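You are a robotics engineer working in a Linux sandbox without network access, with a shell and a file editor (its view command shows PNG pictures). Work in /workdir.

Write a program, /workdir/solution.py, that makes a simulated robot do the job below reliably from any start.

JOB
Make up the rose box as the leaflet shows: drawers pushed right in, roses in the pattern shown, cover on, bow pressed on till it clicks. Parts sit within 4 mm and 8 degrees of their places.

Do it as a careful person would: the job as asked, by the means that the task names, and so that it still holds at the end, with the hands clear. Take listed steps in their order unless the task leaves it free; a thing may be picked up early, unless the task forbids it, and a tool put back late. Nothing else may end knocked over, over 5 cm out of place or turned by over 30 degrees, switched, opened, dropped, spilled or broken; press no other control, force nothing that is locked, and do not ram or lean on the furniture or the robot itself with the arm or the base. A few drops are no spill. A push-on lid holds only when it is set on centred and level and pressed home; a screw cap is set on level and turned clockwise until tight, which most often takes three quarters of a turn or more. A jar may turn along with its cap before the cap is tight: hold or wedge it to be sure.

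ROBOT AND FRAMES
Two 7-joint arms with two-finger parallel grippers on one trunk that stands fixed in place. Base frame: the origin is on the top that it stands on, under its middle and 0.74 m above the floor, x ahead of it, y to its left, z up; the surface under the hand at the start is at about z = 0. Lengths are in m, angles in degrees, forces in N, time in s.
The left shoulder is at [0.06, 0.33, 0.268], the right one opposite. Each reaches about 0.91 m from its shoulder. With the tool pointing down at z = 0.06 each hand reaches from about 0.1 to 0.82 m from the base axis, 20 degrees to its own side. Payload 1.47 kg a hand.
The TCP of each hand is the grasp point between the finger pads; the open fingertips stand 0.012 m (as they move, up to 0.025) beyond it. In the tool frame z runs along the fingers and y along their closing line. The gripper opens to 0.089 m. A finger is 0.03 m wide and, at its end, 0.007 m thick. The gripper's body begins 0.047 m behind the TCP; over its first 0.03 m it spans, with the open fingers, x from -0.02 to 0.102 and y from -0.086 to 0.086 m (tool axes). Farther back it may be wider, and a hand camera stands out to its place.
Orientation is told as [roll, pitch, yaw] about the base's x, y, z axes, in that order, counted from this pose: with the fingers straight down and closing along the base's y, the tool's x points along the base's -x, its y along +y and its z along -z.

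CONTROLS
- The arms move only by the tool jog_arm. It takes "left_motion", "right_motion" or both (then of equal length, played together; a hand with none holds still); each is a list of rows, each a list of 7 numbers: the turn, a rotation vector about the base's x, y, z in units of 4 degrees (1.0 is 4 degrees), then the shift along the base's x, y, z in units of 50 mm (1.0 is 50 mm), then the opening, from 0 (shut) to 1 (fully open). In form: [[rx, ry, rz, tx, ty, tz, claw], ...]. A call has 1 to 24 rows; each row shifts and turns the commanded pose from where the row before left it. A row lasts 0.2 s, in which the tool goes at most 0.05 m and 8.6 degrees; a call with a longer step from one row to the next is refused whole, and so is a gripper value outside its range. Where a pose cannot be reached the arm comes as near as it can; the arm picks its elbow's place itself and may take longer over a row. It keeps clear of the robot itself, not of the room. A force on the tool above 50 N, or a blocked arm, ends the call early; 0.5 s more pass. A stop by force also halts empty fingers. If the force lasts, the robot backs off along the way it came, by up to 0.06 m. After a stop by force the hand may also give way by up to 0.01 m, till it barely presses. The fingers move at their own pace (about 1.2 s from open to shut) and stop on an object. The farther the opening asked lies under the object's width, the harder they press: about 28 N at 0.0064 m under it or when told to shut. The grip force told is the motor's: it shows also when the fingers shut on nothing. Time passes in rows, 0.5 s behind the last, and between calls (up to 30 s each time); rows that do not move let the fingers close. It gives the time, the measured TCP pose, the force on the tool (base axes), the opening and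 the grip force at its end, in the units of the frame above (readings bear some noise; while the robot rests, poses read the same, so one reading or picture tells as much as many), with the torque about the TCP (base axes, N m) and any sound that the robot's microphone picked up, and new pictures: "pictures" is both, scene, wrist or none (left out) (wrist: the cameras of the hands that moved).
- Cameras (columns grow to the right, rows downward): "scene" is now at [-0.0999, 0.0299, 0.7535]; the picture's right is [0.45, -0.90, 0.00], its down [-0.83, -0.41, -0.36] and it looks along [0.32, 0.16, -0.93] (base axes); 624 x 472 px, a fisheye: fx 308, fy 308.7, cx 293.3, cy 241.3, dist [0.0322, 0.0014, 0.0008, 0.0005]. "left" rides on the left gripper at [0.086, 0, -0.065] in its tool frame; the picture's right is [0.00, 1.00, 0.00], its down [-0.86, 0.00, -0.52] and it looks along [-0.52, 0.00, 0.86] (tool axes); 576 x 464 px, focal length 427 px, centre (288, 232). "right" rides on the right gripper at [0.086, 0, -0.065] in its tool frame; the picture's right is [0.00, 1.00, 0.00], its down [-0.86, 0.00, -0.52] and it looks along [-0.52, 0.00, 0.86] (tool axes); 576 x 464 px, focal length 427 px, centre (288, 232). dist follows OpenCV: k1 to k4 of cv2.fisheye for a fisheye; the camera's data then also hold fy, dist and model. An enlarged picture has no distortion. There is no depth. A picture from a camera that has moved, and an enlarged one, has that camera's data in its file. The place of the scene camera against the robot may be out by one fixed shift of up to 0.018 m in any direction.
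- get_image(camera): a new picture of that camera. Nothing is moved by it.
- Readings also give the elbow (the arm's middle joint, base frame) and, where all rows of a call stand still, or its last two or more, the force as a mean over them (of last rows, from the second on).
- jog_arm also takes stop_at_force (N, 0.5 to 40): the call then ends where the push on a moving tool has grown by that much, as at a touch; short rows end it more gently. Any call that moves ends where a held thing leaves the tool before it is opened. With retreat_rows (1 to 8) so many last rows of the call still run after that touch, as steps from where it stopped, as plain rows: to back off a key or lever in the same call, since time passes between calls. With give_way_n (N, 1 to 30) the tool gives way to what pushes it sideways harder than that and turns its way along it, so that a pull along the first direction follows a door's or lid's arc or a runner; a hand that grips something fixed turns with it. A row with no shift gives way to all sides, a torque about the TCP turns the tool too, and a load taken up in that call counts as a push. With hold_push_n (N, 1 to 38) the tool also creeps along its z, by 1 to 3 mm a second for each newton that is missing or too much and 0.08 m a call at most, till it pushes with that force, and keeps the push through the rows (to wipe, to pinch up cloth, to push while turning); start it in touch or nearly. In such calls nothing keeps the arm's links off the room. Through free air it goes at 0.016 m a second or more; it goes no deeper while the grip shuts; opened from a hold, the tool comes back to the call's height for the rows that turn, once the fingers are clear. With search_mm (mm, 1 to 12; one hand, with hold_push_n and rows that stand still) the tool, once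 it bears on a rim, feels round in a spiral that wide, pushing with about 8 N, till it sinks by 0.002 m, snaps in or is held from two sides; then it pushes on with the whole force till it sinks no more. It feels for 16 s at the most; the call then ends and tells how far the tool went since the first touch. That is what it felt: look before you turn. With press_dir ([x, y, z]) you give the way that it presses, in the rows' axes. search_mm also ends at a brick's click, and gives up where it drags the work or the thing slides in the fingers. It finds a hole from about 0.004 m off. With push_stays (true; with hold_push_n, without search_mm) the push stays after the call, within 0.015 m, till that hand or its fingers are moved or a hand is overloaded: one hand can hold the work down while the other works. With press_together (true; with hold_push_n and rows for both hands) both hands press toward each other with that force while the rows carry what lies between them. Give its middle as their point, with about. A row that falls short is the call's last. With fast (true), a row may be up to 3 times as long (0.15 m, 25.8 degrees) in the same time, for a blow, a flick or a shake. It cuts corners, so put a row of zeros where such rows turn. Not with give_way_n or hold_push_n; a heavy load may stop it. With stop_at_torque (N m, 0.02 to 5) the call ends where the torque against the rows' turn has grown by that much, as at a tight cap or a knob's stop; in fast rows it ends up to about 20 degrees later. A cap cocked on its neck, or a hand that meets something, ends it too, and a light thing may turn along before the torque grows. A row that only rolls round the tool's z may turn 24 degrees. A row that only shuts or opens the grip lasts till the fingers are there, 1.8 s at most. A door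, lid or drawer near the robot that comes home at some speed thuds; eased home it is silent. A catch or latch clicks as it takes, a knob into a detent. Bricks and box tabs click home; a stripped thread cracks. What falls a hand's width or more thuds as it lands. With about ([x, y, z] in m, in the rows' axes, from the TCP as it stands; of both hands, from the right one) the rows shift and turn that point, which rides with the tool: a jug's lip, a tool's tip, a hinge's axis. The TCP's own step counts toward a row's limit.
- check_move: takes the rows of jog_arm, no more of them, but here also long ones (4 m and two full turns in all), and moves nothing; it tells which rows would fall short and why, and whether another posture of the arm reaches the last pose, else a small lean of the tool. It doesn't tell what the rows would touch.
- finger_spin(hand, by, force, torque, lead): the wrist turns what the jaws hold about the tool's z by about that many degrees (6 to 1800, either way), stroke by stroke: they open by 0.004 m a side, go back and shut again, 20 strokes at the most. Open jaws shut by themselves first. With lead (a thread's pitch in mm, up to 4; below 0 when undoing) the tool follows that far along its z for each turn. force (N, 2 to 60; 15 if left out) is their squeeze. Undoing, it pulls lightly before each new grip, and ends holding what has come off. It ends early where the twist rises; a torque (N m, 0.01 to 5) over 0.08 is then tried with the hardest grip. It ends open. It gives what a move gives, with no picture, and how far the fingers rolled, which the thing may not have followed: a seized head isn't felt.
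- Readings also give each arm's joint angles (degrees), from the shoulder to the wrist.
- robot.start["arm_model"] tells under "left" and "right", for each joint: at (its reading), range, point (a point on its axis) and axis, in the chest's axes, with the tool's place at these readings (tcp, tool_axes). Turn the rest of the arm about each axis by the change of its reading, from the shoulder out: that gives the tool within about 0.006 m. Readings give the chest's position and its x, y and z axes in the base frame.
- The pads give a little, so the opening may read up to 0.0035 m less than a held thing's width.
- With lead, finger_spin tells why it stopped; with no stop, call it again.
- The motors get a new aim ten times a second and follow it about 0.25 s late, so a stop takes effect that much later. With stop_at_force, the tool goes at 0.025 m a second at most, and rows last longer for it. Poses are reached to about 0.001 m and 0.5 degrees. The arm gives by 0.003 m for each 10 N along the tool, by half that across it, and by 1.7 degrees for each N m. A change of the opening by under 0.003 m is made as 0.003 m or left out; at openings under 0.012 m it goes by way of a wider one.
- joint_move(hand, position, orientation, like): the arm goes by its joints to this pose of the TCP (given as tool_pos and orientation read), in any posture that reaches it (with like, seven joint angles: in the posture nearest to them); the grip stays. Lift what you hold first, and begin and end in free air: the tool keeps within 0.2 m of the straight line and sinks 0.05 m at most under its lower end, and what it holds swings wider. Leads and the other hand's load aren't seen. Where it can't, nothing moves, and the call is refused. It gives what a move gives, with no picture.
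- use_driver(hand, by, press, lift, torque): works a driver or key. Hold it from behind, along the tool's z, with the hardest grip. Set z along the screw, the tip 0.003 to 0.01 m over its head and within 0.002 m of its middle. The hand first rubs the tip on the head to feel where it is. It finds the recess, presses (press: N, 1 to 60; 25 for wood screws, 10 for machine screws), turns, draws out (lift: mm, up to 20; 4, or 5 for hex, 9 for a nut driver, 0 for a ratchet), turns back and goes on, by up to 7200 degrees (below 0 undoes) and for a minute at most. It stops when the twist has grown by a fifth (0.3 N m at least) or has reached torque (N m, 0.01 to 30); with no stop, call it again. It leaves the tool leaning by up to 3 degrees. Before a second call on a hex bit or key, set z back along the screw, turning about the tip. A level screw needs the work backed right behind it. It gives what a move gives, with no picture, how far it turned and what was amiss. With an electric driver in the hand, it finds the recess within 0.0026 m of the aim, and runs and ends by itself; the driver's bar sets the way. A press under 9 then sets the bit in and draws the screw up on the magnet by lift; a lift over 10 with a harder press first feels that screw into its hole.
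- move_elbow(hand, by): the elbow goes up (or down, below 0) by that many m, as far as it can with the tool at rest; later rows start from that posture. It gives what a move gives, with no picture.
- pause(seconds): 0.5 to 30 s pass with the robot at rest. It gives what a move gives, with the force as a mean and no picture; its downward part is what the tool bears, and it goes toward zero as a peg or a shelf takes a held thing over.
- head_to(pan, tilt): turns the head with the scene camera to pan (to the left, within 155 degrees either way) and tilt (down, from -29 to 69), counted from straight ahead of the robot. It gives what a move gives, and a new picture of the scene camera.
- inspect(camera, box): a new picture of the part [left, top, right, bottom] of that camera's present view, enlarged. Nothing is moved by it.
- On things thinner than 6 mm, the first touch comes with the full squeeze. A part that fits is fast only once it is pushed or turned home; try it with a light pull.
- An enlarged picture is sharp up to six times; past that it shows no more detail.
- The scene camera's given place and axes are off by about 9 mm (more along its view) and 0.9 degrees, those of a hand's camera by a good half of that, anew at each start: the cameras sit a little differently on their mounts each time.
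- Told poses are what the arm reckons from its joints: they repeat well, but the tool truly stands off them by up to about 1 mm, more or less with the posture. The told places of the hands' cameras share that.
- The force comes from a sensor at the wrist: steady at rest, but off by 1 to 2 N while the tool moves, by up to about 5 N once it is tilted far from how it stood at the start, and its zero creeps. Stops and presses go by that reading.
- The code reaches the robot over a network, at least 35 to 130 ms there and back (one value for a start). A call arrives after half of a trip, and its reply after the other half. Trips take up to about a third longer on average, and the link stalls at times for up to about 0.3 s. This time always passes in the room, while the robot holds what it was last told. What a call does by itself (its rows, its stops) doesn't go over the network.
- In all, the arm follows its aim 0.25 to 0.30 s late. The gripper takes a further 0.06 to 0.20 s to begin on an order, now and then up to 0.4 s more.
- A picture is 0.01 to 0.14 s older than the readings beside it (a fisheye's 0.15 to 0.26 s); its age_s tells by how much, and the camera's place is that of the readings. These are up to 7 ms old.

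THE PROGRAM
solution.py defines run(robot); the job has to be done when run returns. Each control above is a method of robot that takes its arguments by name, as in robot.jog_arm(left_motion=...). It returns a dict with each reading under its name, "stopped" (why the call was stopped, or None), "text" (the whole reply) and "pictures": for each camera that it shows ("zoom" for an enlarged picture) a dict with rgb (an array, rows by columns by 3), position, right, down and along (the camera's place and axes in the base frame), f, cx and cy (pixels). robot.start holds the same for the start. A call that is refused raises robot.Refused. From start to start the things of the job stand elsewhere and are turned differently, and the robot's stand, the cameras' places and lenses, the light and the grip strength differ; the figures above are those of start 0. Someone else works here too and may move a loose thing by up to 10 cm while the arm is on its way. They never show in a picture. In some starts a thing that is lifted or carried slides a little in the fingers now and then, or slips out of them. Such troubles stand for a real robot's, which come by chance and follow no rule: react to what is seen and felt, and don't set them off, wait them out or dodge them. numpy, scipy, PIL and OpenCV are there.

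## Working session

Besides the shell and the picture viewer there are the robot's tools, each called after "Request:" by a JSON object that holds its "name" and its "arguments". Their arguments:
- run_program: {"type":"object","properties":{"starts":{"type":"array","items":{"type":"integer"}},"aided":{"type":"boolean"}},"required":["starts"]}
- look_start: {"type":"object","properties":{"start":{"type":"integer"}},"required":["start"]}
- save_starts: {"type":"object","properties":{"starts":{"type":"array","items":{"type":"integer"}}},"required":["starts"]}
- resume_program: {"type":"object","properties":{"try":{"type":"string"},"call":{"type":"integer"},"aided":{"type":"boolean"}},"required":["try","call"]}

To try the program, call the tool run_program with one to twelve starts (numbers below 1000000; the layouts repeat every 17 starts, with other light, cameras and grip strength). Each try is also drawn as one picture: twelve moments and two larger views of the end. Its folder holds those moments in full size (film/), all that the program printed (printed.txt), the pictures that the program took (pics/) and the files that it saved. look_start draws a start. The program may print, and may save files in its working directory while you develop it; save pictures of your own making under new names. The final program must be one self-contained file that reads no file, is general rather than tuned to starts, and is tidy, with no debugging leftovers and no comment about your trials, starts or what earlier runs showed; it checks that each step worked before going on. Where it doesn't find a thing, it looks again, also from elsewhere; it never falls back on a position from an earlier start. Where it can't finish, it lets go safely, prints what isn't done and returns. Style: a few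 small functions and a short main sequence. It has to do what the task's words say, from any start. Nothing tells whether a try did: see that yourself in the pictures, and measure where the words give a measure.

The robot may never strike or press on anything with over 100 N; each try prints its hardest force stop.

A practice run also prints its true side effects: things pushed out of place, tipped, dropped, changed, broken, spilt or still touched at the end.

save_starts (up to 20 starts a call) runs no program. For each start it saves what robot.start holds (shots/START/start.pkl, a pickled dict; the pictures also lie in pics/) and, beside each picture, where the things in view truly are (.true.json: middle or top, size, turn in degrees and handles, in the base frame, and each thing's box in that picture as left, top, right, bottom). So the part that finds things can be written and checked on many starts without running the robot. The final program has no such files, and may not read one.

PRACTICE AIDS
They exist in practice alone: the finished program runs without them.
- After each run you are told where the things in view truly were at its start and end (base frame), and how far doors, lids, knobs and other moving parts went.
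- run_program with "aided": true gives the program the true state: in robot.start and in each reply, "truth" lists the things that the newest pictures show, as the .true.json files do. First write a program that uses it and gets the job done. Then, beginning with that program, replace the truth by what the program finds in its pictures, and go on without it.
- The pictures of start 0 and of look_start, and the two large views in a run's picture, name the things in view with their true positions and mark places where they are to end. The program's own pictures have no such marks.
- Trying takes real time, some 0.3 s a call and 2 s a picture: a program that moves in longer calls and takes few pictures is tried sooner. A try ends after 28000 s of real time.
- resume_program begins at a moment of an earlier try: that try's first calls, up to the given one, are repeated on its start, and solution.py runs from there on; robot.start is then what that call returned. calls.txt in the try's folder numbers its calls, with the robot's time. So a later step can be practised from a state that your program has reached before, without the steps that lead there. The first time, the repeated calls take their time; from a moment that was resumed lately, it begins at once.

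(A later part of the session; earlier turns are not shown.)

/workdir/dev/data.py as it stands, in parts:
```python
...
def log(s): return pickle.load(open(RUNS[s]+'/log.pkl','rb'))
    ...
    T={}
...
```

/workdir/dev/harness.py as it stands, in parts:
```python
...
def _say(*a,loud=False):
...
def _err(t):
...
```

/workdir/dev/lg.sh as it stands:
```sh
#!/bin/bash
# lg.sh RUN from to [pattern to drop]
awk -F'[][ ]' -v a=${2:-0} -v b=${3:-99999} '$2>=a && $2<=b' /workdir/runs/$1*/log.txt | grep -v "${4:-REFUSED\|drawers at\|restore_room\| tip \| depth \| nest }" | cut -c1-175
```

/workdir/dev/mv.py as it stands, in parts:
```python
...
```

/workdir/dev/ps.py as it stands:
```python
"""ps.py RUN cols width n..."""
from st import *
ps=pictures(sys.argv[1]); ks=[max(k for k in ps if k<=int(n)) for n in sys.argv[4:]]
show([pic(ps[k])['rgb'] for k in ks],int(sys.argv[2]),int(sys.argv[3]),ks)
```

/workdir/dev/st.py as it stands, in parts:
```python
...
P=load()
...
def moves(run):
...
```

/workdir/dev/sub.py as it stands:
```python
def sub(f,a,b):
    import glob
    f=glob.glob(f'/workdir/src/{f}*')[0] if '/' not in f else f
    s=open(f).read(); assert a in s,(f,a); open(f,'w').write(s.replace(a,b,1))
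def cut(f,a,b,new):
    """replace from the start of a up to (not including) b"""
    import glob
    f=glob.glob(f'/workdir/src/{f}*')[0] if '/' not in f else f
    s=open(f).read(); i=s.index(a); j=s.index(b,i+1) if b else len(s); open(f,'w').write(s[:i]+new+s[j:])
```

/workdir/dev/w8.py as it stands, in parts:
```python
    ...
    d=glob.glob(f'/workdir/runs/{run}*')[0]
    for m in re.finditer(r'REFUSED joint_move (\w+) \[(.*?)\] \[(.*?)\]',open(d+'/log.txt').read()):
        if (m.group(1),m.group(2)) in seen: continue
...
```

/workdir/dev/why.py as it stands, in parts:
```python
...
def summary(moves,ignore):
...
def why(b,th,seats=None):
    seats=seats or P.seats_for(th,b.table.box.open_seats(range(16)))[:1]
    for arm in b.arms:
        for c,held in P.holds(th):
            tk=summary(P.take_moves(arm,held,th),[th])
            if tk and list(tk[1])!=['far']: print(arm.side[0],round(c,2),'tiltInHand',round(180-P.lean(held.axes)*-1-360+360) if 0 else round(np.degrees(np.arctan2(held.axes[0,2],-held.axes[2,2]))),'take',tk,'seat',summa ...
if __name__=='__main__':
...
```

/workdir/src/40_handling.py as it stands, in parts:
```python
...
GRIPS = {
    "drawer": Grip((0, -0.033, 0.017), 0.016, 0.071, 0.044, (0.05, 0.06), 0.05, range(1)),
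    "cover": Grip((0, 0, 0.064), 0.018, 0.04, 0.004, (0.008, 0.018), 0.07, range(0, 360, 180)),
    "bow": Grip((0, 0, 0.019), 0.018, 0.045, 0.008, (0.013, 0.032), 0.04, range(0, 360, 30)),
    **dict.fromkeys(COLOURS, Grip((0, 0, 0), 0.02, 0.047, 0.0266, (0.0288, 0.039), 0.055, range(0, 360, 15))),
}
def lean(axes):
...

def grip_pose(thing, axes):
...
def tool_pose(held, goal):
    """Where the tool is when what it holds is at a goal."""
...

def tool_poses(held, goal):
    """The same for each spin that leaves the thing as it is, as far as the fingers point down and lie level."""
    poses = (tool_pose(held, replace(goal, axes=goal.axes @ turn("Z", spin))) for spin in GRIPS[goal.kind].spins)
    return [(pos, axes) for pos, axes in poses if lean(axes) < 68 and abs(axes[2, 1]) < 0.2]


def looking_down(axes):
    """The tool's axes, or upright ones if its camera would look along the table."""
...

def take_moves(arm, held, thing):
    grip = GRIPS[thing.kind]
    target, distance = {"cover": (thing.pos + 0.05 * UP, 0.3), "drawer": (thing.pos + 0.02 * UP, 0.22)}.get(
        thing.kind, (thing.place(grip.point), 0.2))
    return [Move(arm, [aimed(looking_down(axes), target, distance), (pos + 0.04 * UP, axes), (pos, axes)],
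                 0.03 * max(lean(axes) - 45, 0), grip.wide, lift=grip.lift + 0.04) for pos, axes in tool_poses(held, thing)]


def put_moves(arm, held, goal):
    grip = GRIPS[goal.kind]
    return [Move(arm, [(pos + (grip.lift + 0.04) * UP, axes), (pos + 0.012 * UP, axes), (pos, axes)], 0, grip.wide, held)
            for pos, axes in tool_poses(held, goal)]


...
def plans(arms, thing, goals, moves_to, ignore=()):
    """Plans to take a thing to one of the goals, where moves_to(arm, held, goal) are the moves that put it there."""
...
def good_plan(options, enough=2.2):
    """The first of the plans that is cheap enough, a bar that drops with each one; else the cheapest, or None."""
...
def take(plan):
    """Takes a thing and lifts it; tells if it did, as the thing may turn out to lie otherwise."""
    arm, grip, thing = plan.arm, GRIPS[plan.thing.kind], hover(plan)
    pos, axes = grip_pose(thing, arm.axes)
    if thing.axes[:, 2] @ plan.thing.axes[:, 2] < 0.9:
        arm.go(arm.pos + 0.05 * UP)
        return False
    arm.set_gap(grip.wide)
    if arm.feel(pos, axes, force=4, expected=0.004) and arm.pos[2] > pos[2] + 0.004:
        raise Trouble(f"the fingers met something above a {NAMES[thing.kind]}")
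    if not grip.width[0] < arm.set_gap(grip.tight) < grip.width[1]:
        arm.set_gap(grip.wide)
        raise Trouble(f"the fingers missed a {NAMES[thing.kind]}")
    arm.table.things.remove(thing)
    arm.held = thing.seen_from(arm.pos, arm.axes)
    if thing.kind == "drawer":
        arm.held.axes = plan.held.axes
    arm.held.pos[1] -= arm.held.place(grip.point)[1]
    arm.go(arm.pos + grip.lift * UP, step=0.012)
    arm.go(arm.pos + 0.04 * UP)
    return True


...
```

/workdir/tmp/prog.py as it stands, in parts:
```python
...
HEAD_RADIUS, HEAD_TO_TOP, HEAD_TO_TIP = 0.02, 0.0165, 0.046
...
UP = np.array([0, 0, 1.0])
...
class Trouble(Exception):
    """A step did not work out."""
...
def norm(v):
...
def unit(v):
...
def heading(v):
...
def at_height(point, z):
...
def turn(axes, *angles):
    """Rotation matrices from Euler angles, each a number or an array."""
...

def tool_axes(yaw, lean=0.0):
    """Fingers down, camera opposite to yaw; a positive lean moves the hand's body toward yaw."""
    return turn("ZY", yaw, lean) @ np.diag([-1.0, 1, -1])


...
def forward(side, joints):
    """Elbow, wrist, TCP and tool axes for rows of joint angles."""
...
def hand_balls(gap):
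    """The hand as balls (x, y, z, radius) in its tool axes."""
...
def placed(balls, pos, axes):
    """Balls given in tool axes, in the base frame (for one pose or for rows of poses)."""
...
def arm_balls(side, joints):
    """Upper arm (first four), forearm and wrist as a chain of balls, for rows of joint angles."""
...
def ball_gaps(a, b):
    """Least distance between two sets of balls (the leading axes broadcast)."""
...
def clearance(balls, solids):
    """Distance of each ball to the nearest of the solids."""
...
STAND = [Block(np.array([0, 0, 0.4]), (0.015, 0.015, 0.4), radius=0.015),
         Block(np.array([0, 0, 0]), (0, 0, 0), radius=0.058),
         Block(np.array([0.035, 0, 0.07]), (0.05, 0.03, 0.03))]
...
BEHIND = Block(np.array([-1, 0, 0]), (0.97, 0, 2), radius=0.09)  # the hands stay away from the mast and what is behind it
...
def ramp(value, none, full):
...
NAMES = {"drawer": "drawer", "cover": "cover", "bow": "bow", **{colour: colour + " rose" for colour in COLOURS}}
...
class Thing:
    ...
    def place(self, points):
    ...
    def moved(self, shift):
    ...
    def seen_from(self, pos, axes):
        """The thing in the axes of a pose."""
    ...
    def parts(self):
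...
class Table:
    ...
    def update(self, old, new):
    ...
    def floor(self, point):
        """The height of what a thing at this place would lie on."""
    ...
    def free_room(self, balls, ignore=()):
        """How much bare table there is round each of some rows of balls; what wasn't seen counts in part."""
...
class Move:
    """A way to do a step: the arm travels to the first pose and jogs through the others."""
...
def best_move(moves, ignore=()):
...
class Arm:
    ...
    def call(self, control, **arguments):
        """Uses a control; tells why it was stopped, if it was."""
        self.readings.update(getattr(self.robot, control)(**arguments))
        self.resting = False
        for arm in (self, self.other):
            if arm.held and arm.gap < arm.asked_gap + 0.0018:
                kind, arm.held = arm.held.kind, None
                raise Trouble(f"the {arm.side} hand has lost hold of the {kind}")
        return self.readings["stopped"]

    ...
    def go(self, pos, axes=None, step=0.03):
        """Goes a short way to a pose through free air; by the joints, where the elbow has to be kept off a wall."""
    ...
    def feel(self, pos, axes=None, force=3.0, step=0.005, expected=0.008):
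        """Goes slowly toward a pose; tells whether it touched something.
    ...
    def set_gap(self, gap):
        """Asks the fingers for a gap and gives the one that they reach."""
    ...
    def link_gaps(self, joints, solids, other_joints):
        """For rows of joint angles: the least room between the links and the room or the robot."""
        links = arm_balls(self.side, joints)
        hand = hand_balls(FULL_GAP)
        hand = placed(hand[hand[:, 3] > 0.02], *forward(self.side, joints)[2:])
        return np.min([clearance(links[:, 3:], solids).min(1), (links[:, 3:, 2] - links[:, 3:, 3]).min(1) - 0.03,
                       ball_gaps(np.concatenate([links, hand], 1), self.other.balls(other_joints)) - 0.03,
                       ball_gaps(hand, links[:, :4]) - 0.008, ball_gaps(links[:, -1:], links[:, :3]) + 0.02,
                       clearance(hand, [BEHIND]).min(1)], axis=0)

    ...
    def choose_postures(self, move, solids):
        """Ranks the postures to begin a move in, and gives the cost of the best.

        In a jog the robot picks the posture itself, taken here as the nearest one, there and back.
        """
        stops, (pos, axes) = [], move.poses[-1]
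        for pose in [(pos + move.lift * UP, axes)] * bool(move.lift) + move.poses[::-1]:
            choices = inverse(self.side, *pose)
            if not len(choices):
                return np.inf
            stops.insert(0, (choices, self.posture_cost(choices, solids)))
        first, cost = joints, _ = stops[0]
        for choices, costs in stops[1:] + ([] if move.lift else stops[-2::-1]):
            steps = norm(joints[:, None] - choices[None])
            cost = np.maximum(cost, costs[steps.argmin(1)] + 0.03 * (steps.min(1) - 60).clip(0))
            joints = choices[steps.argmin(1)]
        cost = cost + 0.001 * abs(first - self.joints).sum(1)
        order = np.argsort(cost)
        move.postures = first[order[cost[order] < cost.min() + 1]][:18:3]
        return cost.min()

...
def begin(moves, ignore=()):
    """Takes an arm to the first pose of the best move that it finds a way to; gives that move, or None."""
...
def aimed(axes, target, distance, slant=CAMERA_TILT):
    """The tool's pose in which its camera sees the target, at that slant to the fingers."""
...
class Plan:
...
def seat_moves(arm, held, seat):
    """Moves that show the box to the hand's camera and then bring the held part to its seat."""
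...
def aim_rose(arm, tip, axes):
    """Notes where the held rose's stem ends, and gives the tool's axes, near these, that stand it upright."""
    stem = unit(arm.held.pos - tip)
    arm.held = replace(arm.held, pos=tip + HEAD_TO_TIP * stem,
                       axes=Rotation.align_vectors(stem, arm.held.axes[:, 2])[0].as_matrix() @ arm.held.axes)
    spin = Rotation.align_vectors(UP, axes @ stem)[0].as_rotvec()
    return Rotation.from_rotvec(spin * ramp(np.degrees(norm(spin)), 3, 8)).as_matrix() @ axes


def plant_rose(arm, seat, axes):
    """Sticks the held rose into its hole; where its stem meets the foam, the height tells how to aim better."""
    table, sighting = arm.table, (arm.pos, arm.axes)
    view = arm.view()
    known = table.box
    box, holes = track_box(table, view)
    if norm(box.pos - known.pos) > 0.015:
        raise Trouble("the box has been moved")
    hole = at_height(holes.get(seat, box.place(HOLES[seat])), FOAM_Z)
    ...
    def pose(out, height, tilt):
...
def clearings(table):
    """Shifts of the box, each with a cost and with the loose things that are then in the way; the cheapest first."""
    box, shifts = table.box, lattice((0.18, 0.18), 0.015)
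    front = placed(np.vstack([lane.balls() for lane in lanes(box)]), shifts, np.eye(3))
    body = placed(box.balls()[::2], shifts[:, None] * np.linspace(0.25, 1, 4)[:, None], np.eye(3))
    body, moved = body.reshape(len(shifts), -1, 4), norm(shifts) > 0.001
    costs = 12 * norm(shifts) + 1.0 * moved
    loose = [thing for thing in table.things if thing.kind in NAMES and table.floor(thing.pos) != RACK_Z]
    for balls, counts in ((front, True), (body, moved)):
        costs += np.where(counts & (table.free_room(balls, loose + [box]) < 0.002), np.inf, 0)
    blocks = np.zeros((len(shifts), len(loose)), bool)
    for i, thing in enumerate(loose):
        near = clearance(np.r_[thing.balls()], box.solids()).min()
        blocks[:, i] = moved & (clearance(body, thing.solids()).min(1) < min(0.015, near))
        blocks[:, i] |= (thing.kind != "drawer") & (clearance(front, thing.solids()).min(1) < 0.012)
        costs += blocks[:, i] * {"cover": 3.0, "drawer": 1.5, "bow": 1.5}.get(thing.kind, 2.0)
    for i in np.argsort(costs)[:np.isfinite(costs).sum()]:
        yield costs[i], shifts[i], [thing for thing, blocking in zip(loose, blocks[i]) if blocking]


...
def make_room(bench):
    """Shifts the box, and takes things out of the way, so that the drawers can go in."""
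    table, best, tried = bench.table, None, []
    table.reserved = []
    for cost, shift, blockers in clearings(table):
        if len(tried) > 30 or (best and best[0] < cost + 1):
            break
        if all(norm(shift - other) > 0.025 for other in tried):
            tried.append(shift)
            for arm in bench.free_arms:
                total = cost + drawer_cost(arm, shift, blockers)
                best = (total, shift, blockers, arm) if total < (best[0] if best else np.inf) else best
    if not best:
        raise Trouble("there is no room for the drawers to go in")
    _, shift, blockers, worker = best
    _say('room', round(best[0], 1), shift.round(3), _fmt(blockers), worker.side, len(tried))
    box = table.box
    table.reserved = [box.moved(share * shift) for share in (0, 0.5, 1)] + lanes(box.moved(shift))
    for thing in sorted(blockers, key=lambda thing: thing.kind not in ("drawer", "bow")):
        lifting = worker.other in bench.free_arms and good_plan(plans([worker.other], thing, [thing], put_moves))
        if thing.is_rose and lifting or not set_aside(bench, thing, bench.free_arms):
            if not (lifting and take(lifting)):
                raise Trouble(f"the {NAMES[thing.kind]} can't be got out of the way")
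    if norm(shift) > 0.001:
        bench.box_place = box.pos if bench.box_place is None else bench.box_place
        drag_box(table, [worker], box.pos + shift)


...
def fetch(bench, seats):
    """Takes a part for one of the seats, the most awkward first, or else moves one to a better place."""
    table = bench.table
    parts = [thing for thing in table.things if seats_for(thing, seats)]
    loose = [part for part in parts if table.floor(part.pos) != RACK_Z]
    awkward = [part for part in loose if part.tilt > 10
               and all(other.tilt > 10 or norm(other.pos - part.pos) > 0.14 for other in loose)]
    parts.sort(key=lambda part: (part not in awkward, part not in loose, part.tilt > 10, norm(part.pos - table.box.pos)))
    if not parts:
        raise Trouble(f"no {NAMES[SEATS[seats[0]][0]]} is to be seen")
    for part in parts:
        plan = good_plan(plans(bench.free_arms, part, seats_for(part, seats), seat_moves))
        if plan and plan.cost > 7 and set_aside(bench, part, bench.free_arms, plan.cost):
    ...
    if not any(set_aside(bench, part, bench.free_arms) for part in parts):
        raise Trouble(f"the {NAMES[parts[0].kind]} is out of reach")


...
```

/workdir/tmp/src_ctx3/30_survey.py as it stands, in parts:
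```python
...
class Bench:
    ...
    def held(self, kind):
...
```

View /workdir/tmp/a.png

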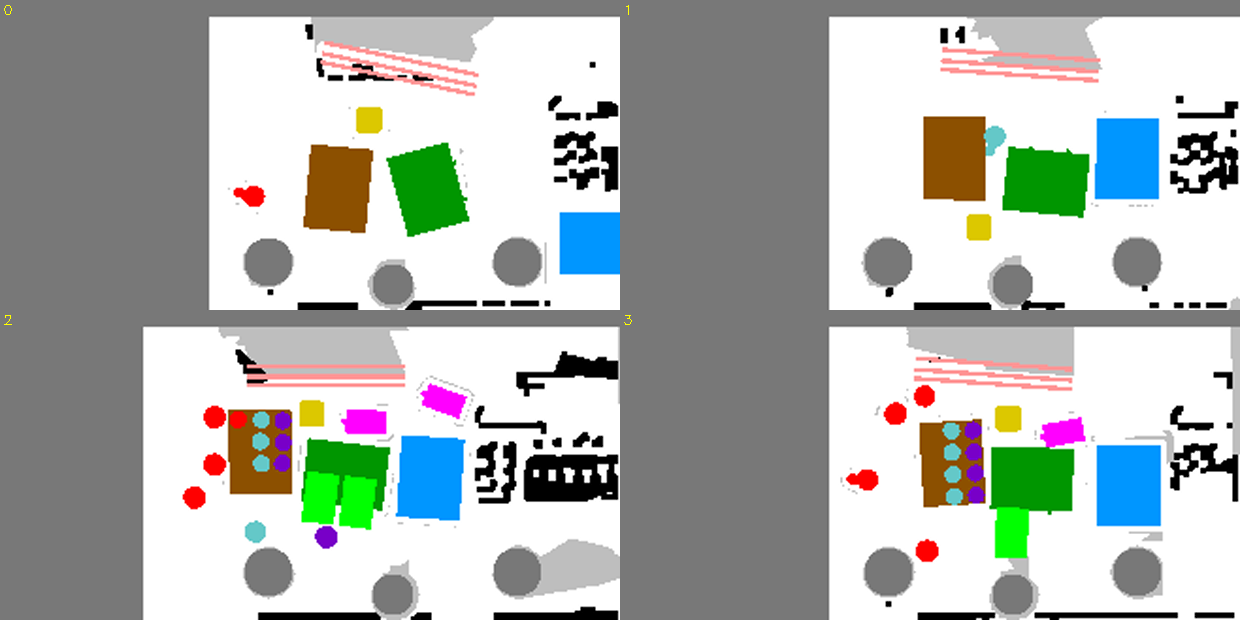

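```bash
cd /workdir && dev/lg.sh 029_start9 0 600 "REFUSED\|drawers at\|restore_room\| tip \| depth \| nest \|== \|planted\|check_box\|drawer out" | grep -A3 -B2 "TROUBLE\|set aside" | grep -v "^--" | cut -c1-140
```

```text
[60 99s] surveyed walls [0.71, 0.48] missing {} real 82s
[60 99s] room 1.0 [0. 0. 0.] [bow(0.469,0.006,0.000 y0 s0.72)] right 1
[60 99s] set aside bow(0.469,0.006,0.000 y0 s0.72) right [0.15 0.09 0.  ] 1.4 2.6
[66 121s] hover bow(0.468,0.004,0.000 y0 s0.76) [0. 0. 0.] 0.72
[75 138s] plan drawer(0.460,-0.124,0.000 y-171 s0.60)<0.5,0.9 -0.2> right 12 1.5 180
[82 149s] hover drawer(0.461,-0.125,0.000 y-171 s0.66)<1.5,0.8 -0.2> [ 0.0001 -0.0002  0.    ] 0.53
[109 199s] plan drawer(0.545,-0.322,0.000 y101 s0.55)<0.6,0.4 0.6> right 13 1.6 180
[116 209s] hover drawer(0.546,-0.322,0.000 y101 s0.63)<1.2,0.1 0.6> [0.0184 0.0035 0.    ] 0.17
[116 209s] TROUBLE a drawer is not where it was | hover:1420 < take:1425 < fetch:1894
[148 268s] surveyed walls [0.71, 0.48] missing {} real 211s
[148 268s] room -0.3 [0. 0. 0.] [] right 1
[148 268s] plan drawer(0.592,-0.392,0.000 y98 s0.57)<0.7,1.1 0.6> right 13 1.8 180
[155 290s] hover drawer(0.593,-0.392,0.000 y98 s0.65)<0.9,0.7 0.6> [-0.0013 -0.0008  0.    ] 0.51
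[182 341s] plan red(0.117,0.206,0.046 y0 s0.98)<0.9,-0.9 t0> right 0 3.1 150
[201 350s] TROUBLE there is no way to a red rose | hover:1409 < take:1425 < fetch:1894
[232 394s] surveyed walls [0.71, 0.48] missing {} real 313s
[232 394s] plan red(0.117,0.206,0.046 y0 s0.99)<0.7,-0.7 t0> left 3 3.0 150
[236 407s] hover red(0.117,0.206,0.046 y0 s0.94)<1.2,-0.8 t0> [-0.0004  0.0002  0.    ] 0.89
[308 506s] hover red(0.283,0.333,0.046 y0 s0.88)<0.2,-0.9 t0> [ 0.0003 -0.0002  0.    ] 0.81
[312 514s]    text: stopped in row 5 (left hand): the held thing left the tool; the commanded pose is now the measured one
[312 514s] TROUBLE the left hand has lost hold of the red | call:815 < jog:832 < go:846 < take:1441
[339 557s] surveyed walls [0.71, 0.48] missing {} real 438s
[339 557s] plan red(0.471,0.438,0.019 y-148 t80 s0.75)<0.6,-0.9 t80> left 6 4.1 140
[344 566s] hover red(0.471,0.438,0.019 y-148 t80 s0.74)<0.5,-1.4 t80> [0.0002 0.0001 0.    ] 0.83
[373 590s] plan red(0.410,-0.110,0.046 y0 s0.00)<1.0,1.0 t4> right 6 0.9 180
[376 598s] TROUBLE a red rose is not where it was | hover:1420 < take:1425 < fetch:1894
[404 640s] surveyed walls [0.71, 0.48] missing {} real 504s
[404 640s] plan red(0.487,0.287,0.046 y0 s0.90)<1.0,-0.3 t0> left 6 0.9 180
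[408 649s] hover red(0.486,0.288,0.046 y0 s0.92)<-0.1,0.6 t0> [-0.0001  0.0003  0.    ] 0.88
[493 763s] plan purple(0.423,0.094,0.053 y0 s0.90)<0.6,-0.8 t0> left 11 1.0 180
[498 768s] hover purple(0.422,0.094,0.053 y0 s0.85)<-0.0,-0.8 t0> [-0.0004  0.0003  0.    ] 0.83
[511 785s] set aside red(0.432,-0.188,0.019 y102 t180 s0.87)<0.5,-2.6 t180> right [ 0.47 -0.15  0.02] 5.5 3.1
[516 802s] hover red(0.432,-0.182,0.019 y128 t180 s0.89)<0.6,2.7 t180> [-0.0004 -0.0014  0.    ] 0.77
[526 824s] plan red(0.470,-0.150,0.019 y90 t80 s0.00)<2.0,-1.6 t80> right 9 2.5 150
[532 831s] hover red(0.471,-0.147,0.019 y88 t80 s0.70)<0.7,0.5 t80> [-0.0002 -0.0003  0.    ] 0.82
[545 851s] set aside white(0.521,0.162,0.019 y154 t168 s0.46)<1.6,-1.3 t180> left [ 0.49 -0.03  0.02] 5.1 3.3
[551 872s] hover white(0.518,0.159,0.019 y-102 t168 s0.51)<1.7,-2.9 t180> [-0.0001  0.0019  0.    ] 0.48
[563 896s] plan white(0.490,-0.030,0.019 y45 t80 s0.00)<-0.3,-1.3 t80> left 10 3.3 140
[569 903s] hover white(0.493,-0.023,0.019 y-128 t111 s0.42)<2.5,4.3 t91> [-0.0044 -0.0045  0.    ] 0.44
[570 904s] set aside white(0.491,-0.025,0.019 y-128 t111 s0.42)<0.3,2.0 t91> left [ 0.43 -0.05  0.02] 2.9 2.8
[572 906s] TROUBLE a white rose is not where it was | hover:1420 < take:1425 < set_aside:1492 < <genexpr>:1897
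[592 934s] surveyed walls [0.71, 0.48] missing {} real 742s
[592 934s] plan white(0.489,-0.028,0.019 y52 t80 s0.48)<0.2,-0.0 t80> left 10 5.6 150
[596 940s] hover white(0.489,-0.027,0.019 y52 t80 s0.45)<0.2,0.5 t80> [-0.0001 -0.0001  0.    ] 0.6
```

```bash
cd /workdir && dev/lg.sh 029_start9 183 201 xx | cut -c1-130 | sed 's/REFUSED joint_move//; s/it found.*//' | head -8; python3 dev/mv.py 029_start9 181 201 | cut -c1-110 | tail -5; dev/lg.sh 029_start9 345 373 xx | cut -c1-130 | sed 's/REFUSED joint_move//; s/it found.*//' | head -6;  python3 dev/mv.py 029_start9 349 369 | cut -c1-110; dev/lg.sh 029_start9 597 620 | cut -c1-140; python3 dev/ps.py 029_start9 3 400 567 569 572 594 596 603
```

```text
[183 341s]  right [0.14 0.17 0.15] [ 44.   4.  33. 134.  44.  26. -80.] 
[184 341s]  right [0.14 0.17 0.15] [ 13.   8.  65. 135.  35.  23. -74.] 
[186 346s]  right [0.14 0.17 0.15] [  4.  12.  74. 136.  27.  21. -68.] 
[187 346s]  right [0.14 0.17 0.15] [ -0.  15.  78. 137.  19.  19. -62.] 
[188 346s]  right [0.14 0.18 0.15] [ 44.   9.  30. 128.  39.  36. -92.] 
[189 346s]  right [0.14 0.18 0.15] [ 20.  13.  55. 128.  30.  33. -86.] 
[190 346s]  right [0.14 0.18 0.15] [ 10.  17.  65. 129.  21.  31. -80.] 
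[192 348s]  right [0.14 0.18 0.15] [  4.  21.  71. 130.  13.  30. -74.] 
181 joi r [ 0.313 -0.086  0.226] [  48   -3  -14  121   15   87 -150] elb [ 0.09 -0.31  0.56] like [  53   -3 
185 joi r [0.221 0.195 0.153] [  36   21   31  110   22   51 -124] elb [ 0.16 -0.22  0.53] like [  37   20   3
191 joi r [0.195 0.259 0.309] [ 22  12  47 107  43  48 -98] elb [ 0.13 -0.26  0.55] like [ 22  12  48 107  43 
196 joi r [0.327 0.177 0.356] [ -7 -17  64 118  29  34 -66] elb [ 0.   -0.28  0.56] like [ -8 -18  65 118  30 
[350 574s]  left [ 0.26 -0.07  0.21] [ 56.  -3.   8. 124.   0.  59.  88.] 
[351 574s]  left [ 0.26 -0.07  0.21] [ -5.  -8.  67. 123.   8.  60.  82.] 
[352 574s]  left [ 0.26 -0.07  0.21] [-17. -14.  77. 123.  16.  61.  76.] 
[353 574s]  left [ 0.26 -0.07  0.21] [-22. -21.  79. 123.  24.  64.  70.] 
[354 574s]  left [ 0.25 -0.07  0.21] [ 44.  -4.  19. 125.   2.  59.  72.] 
[355 574s]  left [ 0.25 -0.07  0.21] [  7.  -7.  55. 125.   7.  60.  68.] 
349 jog l [0.461 0.43  0.13 ] [ 20  -1  -9 157  75 -27 -38] elb [0.11 0.32 0.56] [-0.4 -0.3  0.2] 0.0308 
366 joi l [0.554 0.202 0.236] [ 22  -8   3 144  67  -5 -16] elb [0.07 0.32 0.57] like [ 22  -8   2 144  65  -6
369 joi l [ 0.491 -0.013  0.381] [ 24 -16  15 130  58  16   8] elb [0.03 0.33 0.56] like [ 24 -16  15 130  58 
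[603 952s]    text: heard: thud
[603 952s]    text: stopped (left hand): the held thing left the tool; the commanded pose is now the measured one
[603 952s] TROUBLE the left hand has lost hold of the white | call:815 < swing:966 < <genexpr>:1013 < travel:1013
```

View /workdir/tmp/a.png

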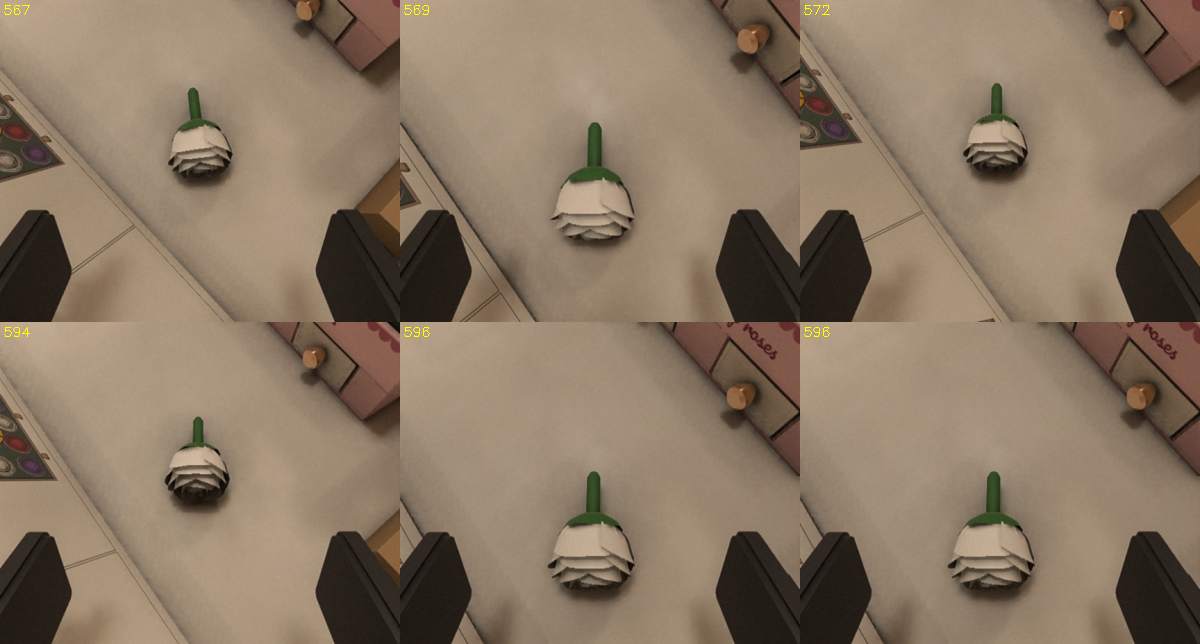

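```bash
cd /workdir/dev && cat > j5.py <<'E'
from st import *
import os
rows=[]
for d in sorted(glob.glob('/workdir/runs/02[7-9]*')+glob.glob('/workdir/runs/03*')):
    run=os.path.basename(d); ms=moves(run); ev=[(m['n'],m) for m in ms]
    for m in re.finditer(r'\[(\d+) \d+s\] REFUSED joint_move (\w+) \[([^\]]*)\] \[([^\]]*)\]',open(d+'/log.txt').read()):
        ev.append((int(m.group(1)),dict(ref=True,side=m.group(2),like=np.array(m.group(4).split(),float))))
    last={}
    for n,m in sorted(ev,key=lambda e:e[0]):
        s=m['side']; o='left' if s=='right' else 'right'
        if s in last and (m.get('ref') or m['name']=='joint_move'):
            q=m['like'] if m.get('ref') else np.array(m['k']['like']); J=np.linspace(last[s],q,17)
            L=P.arm_balls(s,J); hb=P.hand_balls(0.0888); pos,ax=P.forward(s,J)[2:]; H=P.placed(hb,pos,ax)
            O=np.r_[P.arm_balls(o,last[o])[0],P.placed(hb,*P.forward(o,last[o])[2:])[0]]
            g=[P.ball_gaps(H,L[:,:4]),P.ball_gaps(np.concatenate([L,H],1),O),P.clearance(L[:,3:],P.STAND[:3]).min(1),P.clearance(H,P.STAND[:3]).min(1),P.clearance(np.concatenate([L[:,4:],H],1),P.STAND[3:]).min(1),P.ball_gaps(H,L[:,4:8])]
            line=np.linspace(pos[0],pos[-1],33); off=P.norm(pos[:,None]-line).min(1).max(); sync=P.norm(pos-line[::2]).max(); sink=pos[[0,-1],2].min()-pos[:,2].min()
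            rows.append((bool(m.get('ref')),run,n,np.array([x.min() for x in g]+[off,sync,sink,(H[...,2]-H[...,3]).min()])))
        if not m.get('ref'):
            for t in('left','right'): last[t]=np.array(m['r'][t+'_joint angles'])
np.set_printoptions(suppress=True,linewidth=170,precision=3)
ok=np.array([r[3] for r in rows if not r[0]]); print('own-upper other mast-links mast-hand bases fore | off sync sink low',len(ok))
for p in (0,1,5,95,99,100): print(p,np.percentile(ok,p,axis=0))
prev=None
for r in rows:
    if r[0]:
        if not prev or prev[1]!=r[1] or r[2]-prev[2]>1: print(r[1][:10],r[2],r[3])
        prev=r
E
python3 j5.py
```

```text
own-upper other mast-links mast-hand bases fore | off sync sink low 1574
0 [-0.017 -0.045 -0.016  0.009  0.018 -0.063  0.     0.     0.     0.068]
1 [0.001 0.013 0.016 0.024 0.025 0.027 0.    0.    0.    0.104]
5 [0.017 0.066 0.042 0.066 0.031 0.036 0.    0.    0.    0.131]
95 [0.291 0.471 0.225 0.531 0.212 0.064 0.139 0.142 0.002 0.397]
99 [0.299 0.478 0.245 0.603 0.212 0.064 0.171 0.175 0.008 0.398]
100 [0.301 0.497 0.3   0.627 0.212 0.064 0.18  0.304 0.033 0.579]
027_start0 54 [0.031 0.03  0.05  0.069 0.035 0.059 0.146 0.163 0.    0.16 ]
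027_start0 57 [0.266 0.03  0.031 0.068 0.036 0.06  0.131 0.131 0.    0.221]
027_start0 67 [0.027 0.295 0.072 0.022 0.084 0.034 0.096 0.097 0.    0.296]
027_start0 113 [-0.008  0.32   0.042  0.3    0.027  0.063  0.009  0.012  0.     0.153]
027_start1 19 [0.253 0.044 0.044 0.108 0.049 0.054 0.007 0.007 0.    0.194]
027_start1 22 [0.281 0.044 0.044 0.077 0.049 0.059 0.011 0.011 0.    0.195]
027_start1 104 [-0.002  0.279  0.028  0.057  0.069  0.059  0.083  0.09   0.     0.153]
027_start1 108 [0.001 0.276 0.028 0.057 0.072 0.059 0.105 0.112 0.    0.153]
027_start1 213 [-0.003  0.278  0.027  0.053  0.069  0.058  0.076  0.083  0.     0.153]
027_start1 217 [0.001 0.275 0.027 0.052 0.072 0.058 0.104 0.112 0.    0.153]
027_start1 256 [-0.006  0.278  0.027  0.056  0.066  0.058  0.075  0.082  0.     0.154]
027_start1 260 [-0.002  0.275  0.027  0.055  0.068  0.058  0.102  0.109  0.     0.154]
027_start1 309 [-0.005  0.278  0.027  0.056  0.066  0.058  0.076  0.083  0.     0.154]
027_start1 313 [-0.002  0.274  0.027  0.055  0.068  0.058  0.102  0.109  0.     0.154]
027_start1 362 [-0.006  0.278  0.027  0.056  0.066  0.058  0.08   0.087  0.     0.154]
027_start1 366 [-0.003  0.274  0.027  0.055  0.068  0.058  0.102  0.109  0.     0.154]
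027_start3 67 [-0.01   0.304  0.027  0.236 -0.002  0.055  0.116  0.123  0.     0.284]
027_start3 70 [-0.009  0.349  0.08   0.236 -0.     0.054  0.107  0.113  0.     0.288]
027_start3 312 [-0.001  0.305  0.041  0.043  0.059  0.051  0.102  0.103  0.     0.297]
027_start3 315 [-0.001  0.311  0.043  0.04   0.059  0.047  0.007  0.007  0.     0.298]
027_start3 362 [0.023 0.331 0.127 0.064 0.081 0.047 0.062 0.068 0.    0.297]
027_start3 365 [0.019 0.338 0.131 0.074 0.081 0.047 0.061 0.066 0.    0.297]
027_start3 370 [0.002 0.323 0.092 0.046 0.066 0.036 0.066 0.071 0.    0.294]
027_start3 422 [0.289 0.016 0.014 0.053 0.068 0.063 0.134 0.134 0.    0.292]
027_start3 425 [0.29  0.015 0.014 0.053 0.068 0.063 0.036 0.036 0.    0.292]
027_start3 431 [0.291 0.011 0.01  0.039 0.071 0.059 0.009 0.009 0.    0.292]
027_start3 436 [0.283 0.02  0.001 0.024 0.08  0.045 0.023 0.026 0.    0.221]
027_start3 502 [0.29  0.017 0.014 0.053 0.068 0.063 0.134 0.135 0.    0.292]
027_start3 505 [0.291 0.016 0.014 0.053 0.068 0.063 0.036 0.036 0.    0.292]
027_start3 511 [0.291 0.011 0.01  0.039 0.071 0.059 0.009 0.009 0.    0.292]
027_start3 516 [0.283 0.02  0.001 0.024 0.08  0.045 0.022 0.026 0.    0.221]
027_start9 190 [0.26  0.038 0.041 0.058 0.043 0.059 0.136 0.136 0.    0.217]
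027_start9 281 [0.011 0.277 0.075 0.286 0.019 0.06  0.048 0.049 0.    0.297]
027_start9 284 [0.011 0.283 0.076 0.285 0.019 0.055 0.003 0.003 0.    0.298]
027_start9 289 [-0.001  0.253  0.041  0.288  0.009  0.058  0.002  0.002  0.     0.299]
027_start9 320 [0.297 0.031 0.039 0.083 0.037 0.055 0.087 0.087 0.    0.158]
027_start9 323 [0.286 0.031 0.039 0.076 0.037 0.06  0.025 0.025 0.    0.224]
027_start9 328 [0.3   0.026 0.023 0.05  0.07  0.059 0.004 0.004 0.    0.297]
027_start9 334 [0.285 0.054 0.028 0.053 0.067 0.054 0.13  0.13  0.    0.221]
028_start1 50 [ 0.289 -0.024  0.05   0.06   0.047  0.049  0.002  0.007  0.     0.153]
028_start1 55 [ 0.298 -0.011  0.044  0.134  0.06   0.056  0.006  0.006  0.     0.185]
028_start1 243 [ 0.284 -0.041 -0.003  0.047  0.025  0.043  0.025  0.025  0.     0.145]
028_start5 22 [-0.005  0.437  0.186  0.191  0.013  0.06   0.033  0.037  0.     0.195]
028_start5 38 [0.003 0.352 0.063 0.246 0.012 0.06  0.01  0.01  0.    0.295]
028_start9 292 [0.014 0.324 0.076 0.044 0.072 0.027 0.074 0.078 0.    0.296]
028_start9 297 [0.272 0.047 0.035 0.044 0.053 0.062 0.086 0.086 0.    0.219]
029_start4 180 [-0.001  0.466  0.193  0.317  0.001  0.063  0.012  0.012  0.     0.147]
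029_start4 184 [0.011 0.471 0.247 0.335 0.004 0.063 0.006 0.006 0.    0.158]
029_start4 187 [0.    0.47  0.232 0.278 0.002 0.063 0.015 0.015 0.    0.16 ]
029_start6 53 [-0.009  0.301  0.085  0.124  0.028  0.053  0.086  0.091  0.     0.152]
029_start6 184 [ 0.277 -0.038  0.045  0.117  0.035  0.038  0.136  0.136  0.     0.149]
029_start6 193 [-0.019  0.451  0.183  0.204  0.009  0.064  0.012  0.012  0.     0.156]
029_start6 229 [-0.016  0.313  0.034  0.119  0.036  0.061  0.049  0.051  0.     0.143]
029_start9 183 [ 0.237 -0.009  0.039  0.094  0.065  0.035  0.035  0.041  0.     0.135]
029_start9 186 [ 0.27  -0.015  0.046  0.088  0.06   0.031  0.012  0.013  0.     0.128]
029_start9 192 [ 0.279 -0.012  0.078  0.1    0.062  0.038  0.017  0.022  0.     0.127]
029_start9 197 [ 0.259 -0.012  0.011  0.076  0.06   0.021  0.033  0.033  0.     0.126]
029_start9 350 [ 0.156  0.165  0.103  0.168  0.126 -0.022  0.161  0.183  0.     0.107]
029_start9 367 [0.231 0.334 0.186 0.27  0.185 0.004 0.039 0.04  0.    0.143]
029_start9 602 [0.299 0.228 0.13  0.206 0.21  0.057 0.015 0.018 0.    0.1  ]
```

```bash
cd /workdir && cat > dev/ed.py <<'E'
from sub import *
sub('20','hand = placed(hand[hand[:, 3] > 0.02], *forward','hand = placed(hand[hand[:, 3] > 0.014], *forward')
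sub('20','''                       clearance(hand, [BEHIND]).min(1)], axis=0)''','''                       ball_gaps(hand, links[:, 6:8]) - 0.012, clearance(hand, [BEHIND]).min(1)], axis=0)''')
sub('20','''lost hold of the {kind}")''','''lost hold of the {NAMES[kind]}")''')
cut('20','        for choices, costs in stops[1:] + ([]','        cost = cost + 0.001','''        for number, (choices, costs) in enumerate(stops[1:] + ([] if move.lift else stops[-2::-1]), 2):
            steps = norm(joints[:, None] - choices[None])
            costs = costs + 0.03 * (steps - 60).clip(0) + 2 * (steps > steps.min(1, keepdims=True))
            picks = (steps + 1000 * (np.isinf(costs) & (number != len(move.poses)))).argmin(1)
            cost, joints = np.maximum(cost, costs[np.arange(len(picks)), picks]), choices[picks]
''')
sub('20','''        In a jog the robot picks the posture itself, taken here as the nearest one, there and back.
''','''        In a jog the robot picks the posture itself, taken here as the nearest one. Where that one is not clear,
        another can be had at a cost, except on the way to the last pose.
''')
# grips
sub('40','''def tool_poses(held, goal):
    """The same for each spin that leaves the thing as it is, as far as the fingers point down and lie level."""
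    poses = (tool_pose(held, replace(goal, axes=goal.axes @ turn("Z", spin))) for spin in GRIPS[goal.kind].spins)
    return [(pos, axes) for pos, axes in poses if lean(axes) < 68 and abs(axes[2, 1]) < 0.2]
''','''def tool_poses(held, goal, slope=0.2):
    """The same for each spin that leaves the thing as it is, as far as the fingers point down and close about level."""
    poses = (tool_pose(held, replace(goal, axes=goal.axes @ turn("Z", spin))) for spin in GRIPS[goal.kind].spins)
    return [(pos, axes) for pos, axes in poses if lean(axes) < 68 and abs(axes[2, 1]) < slope]
''')
cut('40','def take_moves(','def put_moves','''def skews(thing):
    """Turns of the hand off a square grip, each with a cost; the shutting fingers then turn the thing along."""
    if thing.kind == "drawer":
        return [(0.15 * abs(roll), thing.axes @ turn("Y", roll) @ thing.axes.T) for roll in (0, 12, -12)]
    return [(0.06 * abs(yaw), turn("Z", yaw)) for yaw in ((0, 12, -12, 24, -24) if 45 < thing.tilt < 145 else [0])]


def take_moves(arm, held, thing):
    grip, moves = GRIPS[thing.kind], []
    target, distance = {"cover": (thing.pos + 0.05 * UP, 0.3), "drawer": (thing.pos + 0.02 * UP, 0.22)}.get(
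        thing.kind, (thing.place(grip.point), 0.2))
    for (_, square_axes), (cost, skew) in product(tool_poses(held, thing, 0.2 + 0.32 * (thing.tilt > 45)), skews(thing)):
        pos, axes = grip_pose(thing, skew @ square_axes)
        cost += 0.03 * max(lean(axes) - 45, 0) + 4 * abs(square_axes[2, 1])
        poses = [aimed(looking_down(axes), target, distance), (pos + 0.04 * UP, axes), (pos, axes)]
        moves.append(Move(arm, poses, cost, grip.wide, lift=grip.lift + 0.04))
    return moves


''')
cut('40','    arm.held = thing.seen_from(arm.pos, arm.axes)','    arm.go(arm.pos + grip.lift','''    axes = arm.axes.T @ thing.axes
    axes = plan.held.axes if thing.kind == "drawer" else turning(axes[:, 2], axes[:, 2] * [1, 0, 1]) @ axes
    point = (thing.place(grip.point) - arm.pos) @ arm.axes * [1, 0, 1]
    arm.held = replace(thing, pos=point - axes @ grip.point, axes=axes)
''')
sub('10','''def tool_axes(yaw''','''def turning(direction, other):
    """The least turn that takes one direction to another."""
    return Rotation.align_vectors(other, direction)[0].as_matrix()


def tool_axes(yaw''')
cut('50','    arm.held = replace(arm.held, pos=tip','def plant_rose','''    arm.held = replace(arm.held, pos=tip + HEAD_TO_TIP * stem, axes=turning(arm.held.axes[:, 2], stem) @ arm.held.axes)
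    spin = Rotation.from_matrix(turning(axes @ stem, UP)).as_rotvec()
    return Rotation.from_rotvec(spin * ramp(np.degrees(norm(spin)), 3, 8)).as_matrix() @ axes


''')
open('/workdir/src/40_handling.py','a').write('''

def nudge_moves(table, arms, thing, shift):
    """Moves that bring shut fingers down beside a thing and push it along."""
    way, balls = unit(shift), thing.balls()
    behind = ((balls[:, :3] - thing.pos) @ way - balls[:, 3]).min()
    start = at_height(thing.pos, table.floor(thing.pos) + 0.012) + (behind - 0.024) * way
    for arm, yaw, nod in product(arms, range(0, 360, 90), (0, 15, -15, 30, -30)):
        axes = tool_axes(heading(way) + yaw, nod)
        tips = (start + 0.1 * UP, start, start + shift + 0.012 * way)
        yield Move(arm, [(tip - 0.022 * axes[:, 2], axes) for tip in tips], 0.02 * abs(nod) + 0.5 * (yaw % 180 == 0), 0)


def nudge(bench, thing):
    """Pushes a thing that can't be taken toward where it can; it has to be looked for anew then."""
    table, arms, balls, options = bench.table, bench.free_arms, thing.balls(), []
    solids = table.solids([thing])
    for angle, length in product(range(0, 360, 90 if thing.kind == "drawer" else 30), (0.04, 0.08, 0.12)):
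        shift = turn("Z", thing.yaw + angle) @ [length, 0, 0]
        way = placed(balls, shift * np.linspace(0, 1, 7)[:, None], np.eye(3))
        gaps, room = clearance(way, solids).min(1), table.free_room(way[-1], [thing])
        if gaps.min() > min(gaps[0], 0.003) - 0.003 and room > -0.002:
            options.append((8 * length + 40 * (0.05 - room).clip(0), shift))
    shifts = (shift for _, shift in sorted(options, key=lambda option: option[0]))
    shifts = list(islice((shift for shift in shifts if best_move(nudge_moves(table, arms, thing, shift), [thing])), 6))
    if not shifts:
        raise Trouble(f"a {NAMES[thing.kind]} is out of reach")
    goals = ((shift, thing.moved(shift)) for shift in shifts)
    shift = next((shift for shift, goal in goals if good_plan(plans(arms, goal, [goal], put_moves, [thing]), 9)), shifts[0])
    _say('nudge', _err(thing), shift.round(3), len(shifts))
    move = begin(nudge_moves(table, arms, thing, shift), [thing])
    if move:
        arm, (start, axes), (end, _) = move.arm, *move.poses[1:]
        arm.set_gap(0)
        if not arm.feel(start, axes):
            arm.feel(end, axes, force=6)
            table.update(thing, thing.moved(shift))
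    raise Trouble(f"a {NAMES[thing.kind]} had to be pushed to where it can be taken")
''')
sub('90','''        raise Trouble(f"the {NAMES[parts[0].kind]} is out of reach")''','''        nudge(bench, parts[0])''')
sub('60','''            if not (lifting and take(lifting)):
                raise Trouble(f"the {NAMES[thing.kind]} can't be got out of the way")''','''            if not (lifting and take(lifting)):
                nudge(bench, thing)''')
sub('60','min(0.015, near))','min(0.04 if thing.kind == "drawer" else 0.015, near))')
sub('60','clearance(np.r_[thing.balls()], box.solids())','clearance(thing.balls(), box.solids())')
sub('/workdir/dev/why.py',"            if tk and list(tk[1])!=['far']: print(arm.side[0],round(c,2),'tiltInHand',round(180-P.lean(held.axes)*-1-360+360) if 0 else round(np.degrees(np.arctan2(held.axes[0,2],-held.axes[2,2]))),'take',tk,'seat',summary([m for s in seats for m in P.seat_moves(arm,held,s)],[th]))",
"""            st_=summary([m for s in seats for m in P.seat_moves(arm,held,s)],[th]) if tk else None
            if tk and (np.isfinite(tk[0]) or '-v' in sys.argv and st_): print(arm.side[0],round(np.degrees(np.arctan2(held.axes[0,2],-held.axes[2,2]))),'take',float(tk[0]),tk[1],'seat',st_ and float(st_[0]))""")
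E
cd dev && python3 ed.py && time python3 why.py 029_start0:509 0.235,0.368 | cut -c1-150; python3 why.py 029_start9:674 0.38,0.052 | cut -c1-150;  python3 why.py 029_start6:269 0.43,-0.129; python3 why.py 029_start4:234 0.46,0.08
```

```text
red [0.235 0.368 0.019] 80 -104
r -20 take 6.6 {'ik0': 6, 'links0': 12, 'stand': 4, 'rack': 1, 'ok': 2} seat 0.9
r -30 take 4.9 {'links0': 14, 'ok': 5, 'stand': 6} seat 0.9
r -40 take 3.2 {'links0': 8, 'ok': 9, 'stand': 6, 'links2': 1, 'links1': 1} seat 1.0
r -50 take 2.9 {'links0': 7, 'links2': 1, 'ok': 9, 'stand': 7, 'links1': 1} seat None
r -60 take 2.8 {'links0': 5, 'links2': 1, 'ok': 10, 'stand': 8, 'links1': 1} seat None
r -70 take 3.0 {'links1': 2, 'links2': 1, 'ok': 8, 'links0': 3, 'stand': 7, 'wall': 1, 'ik0': 3} seat None
r -80 take 4.5 {'wall': 14, 'ik0': 4, 'links0': 2, 'stand': 3, 'ok': 2} seat None
r 50 take 5.2 {'links0': 11, 'ok': 3, 'dear': 1, 'links1': 5, 'stand': 5} seat None
r 60 take 4.3 {'links0': 10, 'ok': 4, 'links1': 4, 'stand': 7} seat None
r 70 take 4.5 {'links0': 10, 'drift': 1, 'ok': 2, 'dear': 1, 'links1': 3, 'stand': 8} seat None
r 80 take 4.6 {'links0': 7, 'ik0': 5, 'ok': 4, 'links2': 1, 'links1': 2, 'stand': 6} seat None
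l -20 take 3.9 {'ok': 12, 'links1W': 2, 'stand': 4, 'dear': 3, 'drift': 2, 'rack': 1, 'ik1': 1} seat 0.9
l -30 take 3.0 {'links1W': 5, 'ok': 10, 'links0W': 2, 'stand': 6, 'drift': 1, 'dear': 1} seat 0.9
l -40 take 3.2 {'links0W': 5, 'links1W': 5, 'ok': 8, 'ik0': 1, 'stand': 6} seat 1.0
l -50 take 3.2 {'links0W': 3, 'links1W': 2, 'ik0': 4, 'ok': 9, 'stand': 7} seat None
l -60 take 3.0 {'links0W': 2, 'ik0': 4, 'links1W': 2, 'stand': 8, 'ok': 7, 'links2W': 1, 'ik1': 1} seat None
l -70 take 2.8 {'links0W': 1, 'ik1': 1, 'ik0': 4, 'ik2': 1, 'stand': 7, 'wall': 1, 'ok': 8, 'drift': 1, 'links2W': 1} seat None
l -80 take 2.6 {'wall': 14, 'ik1': 1, 'ik0': 1, 'stand': 3, 'ok': 6} seat None
l 50 take 5.7 {'links0W': 6, 'drift': 3, 'ok': 3, 'ik1': 7, 'links1W': 1, 'stand': 5} seat None
l 60 take 5.6 {'links0W': 6, 'drift': 1, 'ok': 3, 'links2W': 1, 'ik1': 6, 'links1W': 1, 'stand': 7} seat None
l -90 take 4.7 {'wall': 20, 'ok': 3, 'stand': 2} seat None
l -100 take 5.1 {'wall': 23, 'ok': 2} seat None
l 70 take 5.5 {'ok': 5, 'links0W': 5, 'drift': 1, 'ik1': 5, 'ik2': 1, 'stand': 8} seat None
l 80 take 2.6 {'ok': 10, 'ik1': 4, 'links0W': 1, 'ik0': 4, 'stand': 6} seat None
l 90 take 2.4 {'ok': 9, 'wall': 5, 'links2W': 3, 'links1W': 2, 'ik0': 3, 'stand': 3} seat None
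l 100 take 2.8 {'ok': 5, 'wall': 19, 'stand': 1} seat None
l 110 take 6.3 {'wall': 24, 'ok': 1} seat None
white [0.394 0.047 0.019] 80 -20
r -20 take 4.6 {'leaflet': 23, 'ok': 2} seat 0.5
r -30 take 3.3 {'rack': 5, 'leaflet': 12, 'ok': 8} seat 0.6
r -40 take 3.4 {'rack': 16, 'ok': 9} seat 0.8
r -50 take 4.0 {'rack': 17, 'ok': 7, 'box': 1} seat None
r -60 take 5.6 {'rack': 19, 'ok': 2, 'box': 4} seat None
r 30 take 4.5 {'leaflet': 5, 'rack': 12, 'ok': 8} seat 0.8
r 40 take 3.3 {'rack': 16, 'ok': 9} seat 1.0
r -70 take 5.7 {'rack': 17, 'ok': 2, 'box': 6} seat None
r 50 take 3.6 {'rack': 17, 'ok': 7, 'box': 1} seat None
r 60 take 3.7 {'rack': 19, 'ok': 4, 'box': 2} seat None
r 70 take 4.5 {'rack': 17, 'ok': 4, 'box': 4} seat None
r 80 take 5.8 {'rack': 17, 'box': 7, 'ok': 1} seat None
l -40 take 4.0 {'rack': 16, 'ok': 9} seat 1.8
l -50 take 3.6 {'rack': 17, 'ok': 7, 'box': 1} seat None
l -60 take 4.3 {'rack': 19, 'ok': 2, 'box': 4} seat None
l 30 take 5.5 {'leaflet': 5, 'rack': 12, 'ok': 8} seat 1.0
l 40 take 3.8 {'rack': 16, 'ok': 9} seat 1.4
l -70 take 4.3 {'rack': 17, 'ok': 2, 'box': 6} seat None
l 50 take 3.9 {'rack': 17, 'ok': 7, 'box': 1} seat None
l 60 take 3.5 {'rack': 19, 'ok': 4, 'box': 2} seat None
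l 70 take 3.9 {'rack': 17, 'ok': 4, 'box': 4} seat None
l 80 take 5.5 {'rack': 17, 'box': 7, 'ok': 1} seat None
drawer [ 0.431 -0.135  0.   ] 0 -169
drawer [0.46  0.072 0.   ] 0 179
r 0 take 2.8 {'box': 2, 'ok': 1} seat inf
r 0 take 2.6 {'box': 2, 'ok': 1} seat inf
r -12 take 2.8 {'box': 2, 'ok': 1} seat inf
r 12 take 2.9 {'box': 2, 'ok': 1} seat inf
r -12 take 2.7 {'box': 2, 'ok': 1} seat inf
r 12 take 2.6 {'box': 2, 'ok': 1} seat inf
r -24 take 3.0 {'box': 2, 'ok': 1} seat inf
r -24 take 4.2 {'box': 2, 'ok': 1} seat inf
r 24 take 2.8 {'box': 2, 'ok': 1} seat inf
l 0 take 2.4 {'box': 2, 'ok': 1} seat inf
l 0 take 2.4 {'box': 2, 'ok': 1} seat inf
l -12 take 2.4 {'box': 2, 'ok': 1} seat inf
l 12 take 2.6 {'box': 2, 'ok': 1} seat inf
l -12 take 2.6 {'box': 2, 'ok': 1} seat inf
l 12 take 2.5 {'box': 2, 'ok': 1} seat inf
l -24 take 2.6 {'box': 2, 'ok': 1} seat inf
l 24 take 2.8 {'box': 2, 'ok': 1} seat inf
l -24 take 2.8 {'box': 2, 'ok': 1} seat inf
l 24 take 2.7 {'box': 2, 'ok': 1} seat inf
real	0m15.523s
user	0m15.251s
sys	0m0.265s
```

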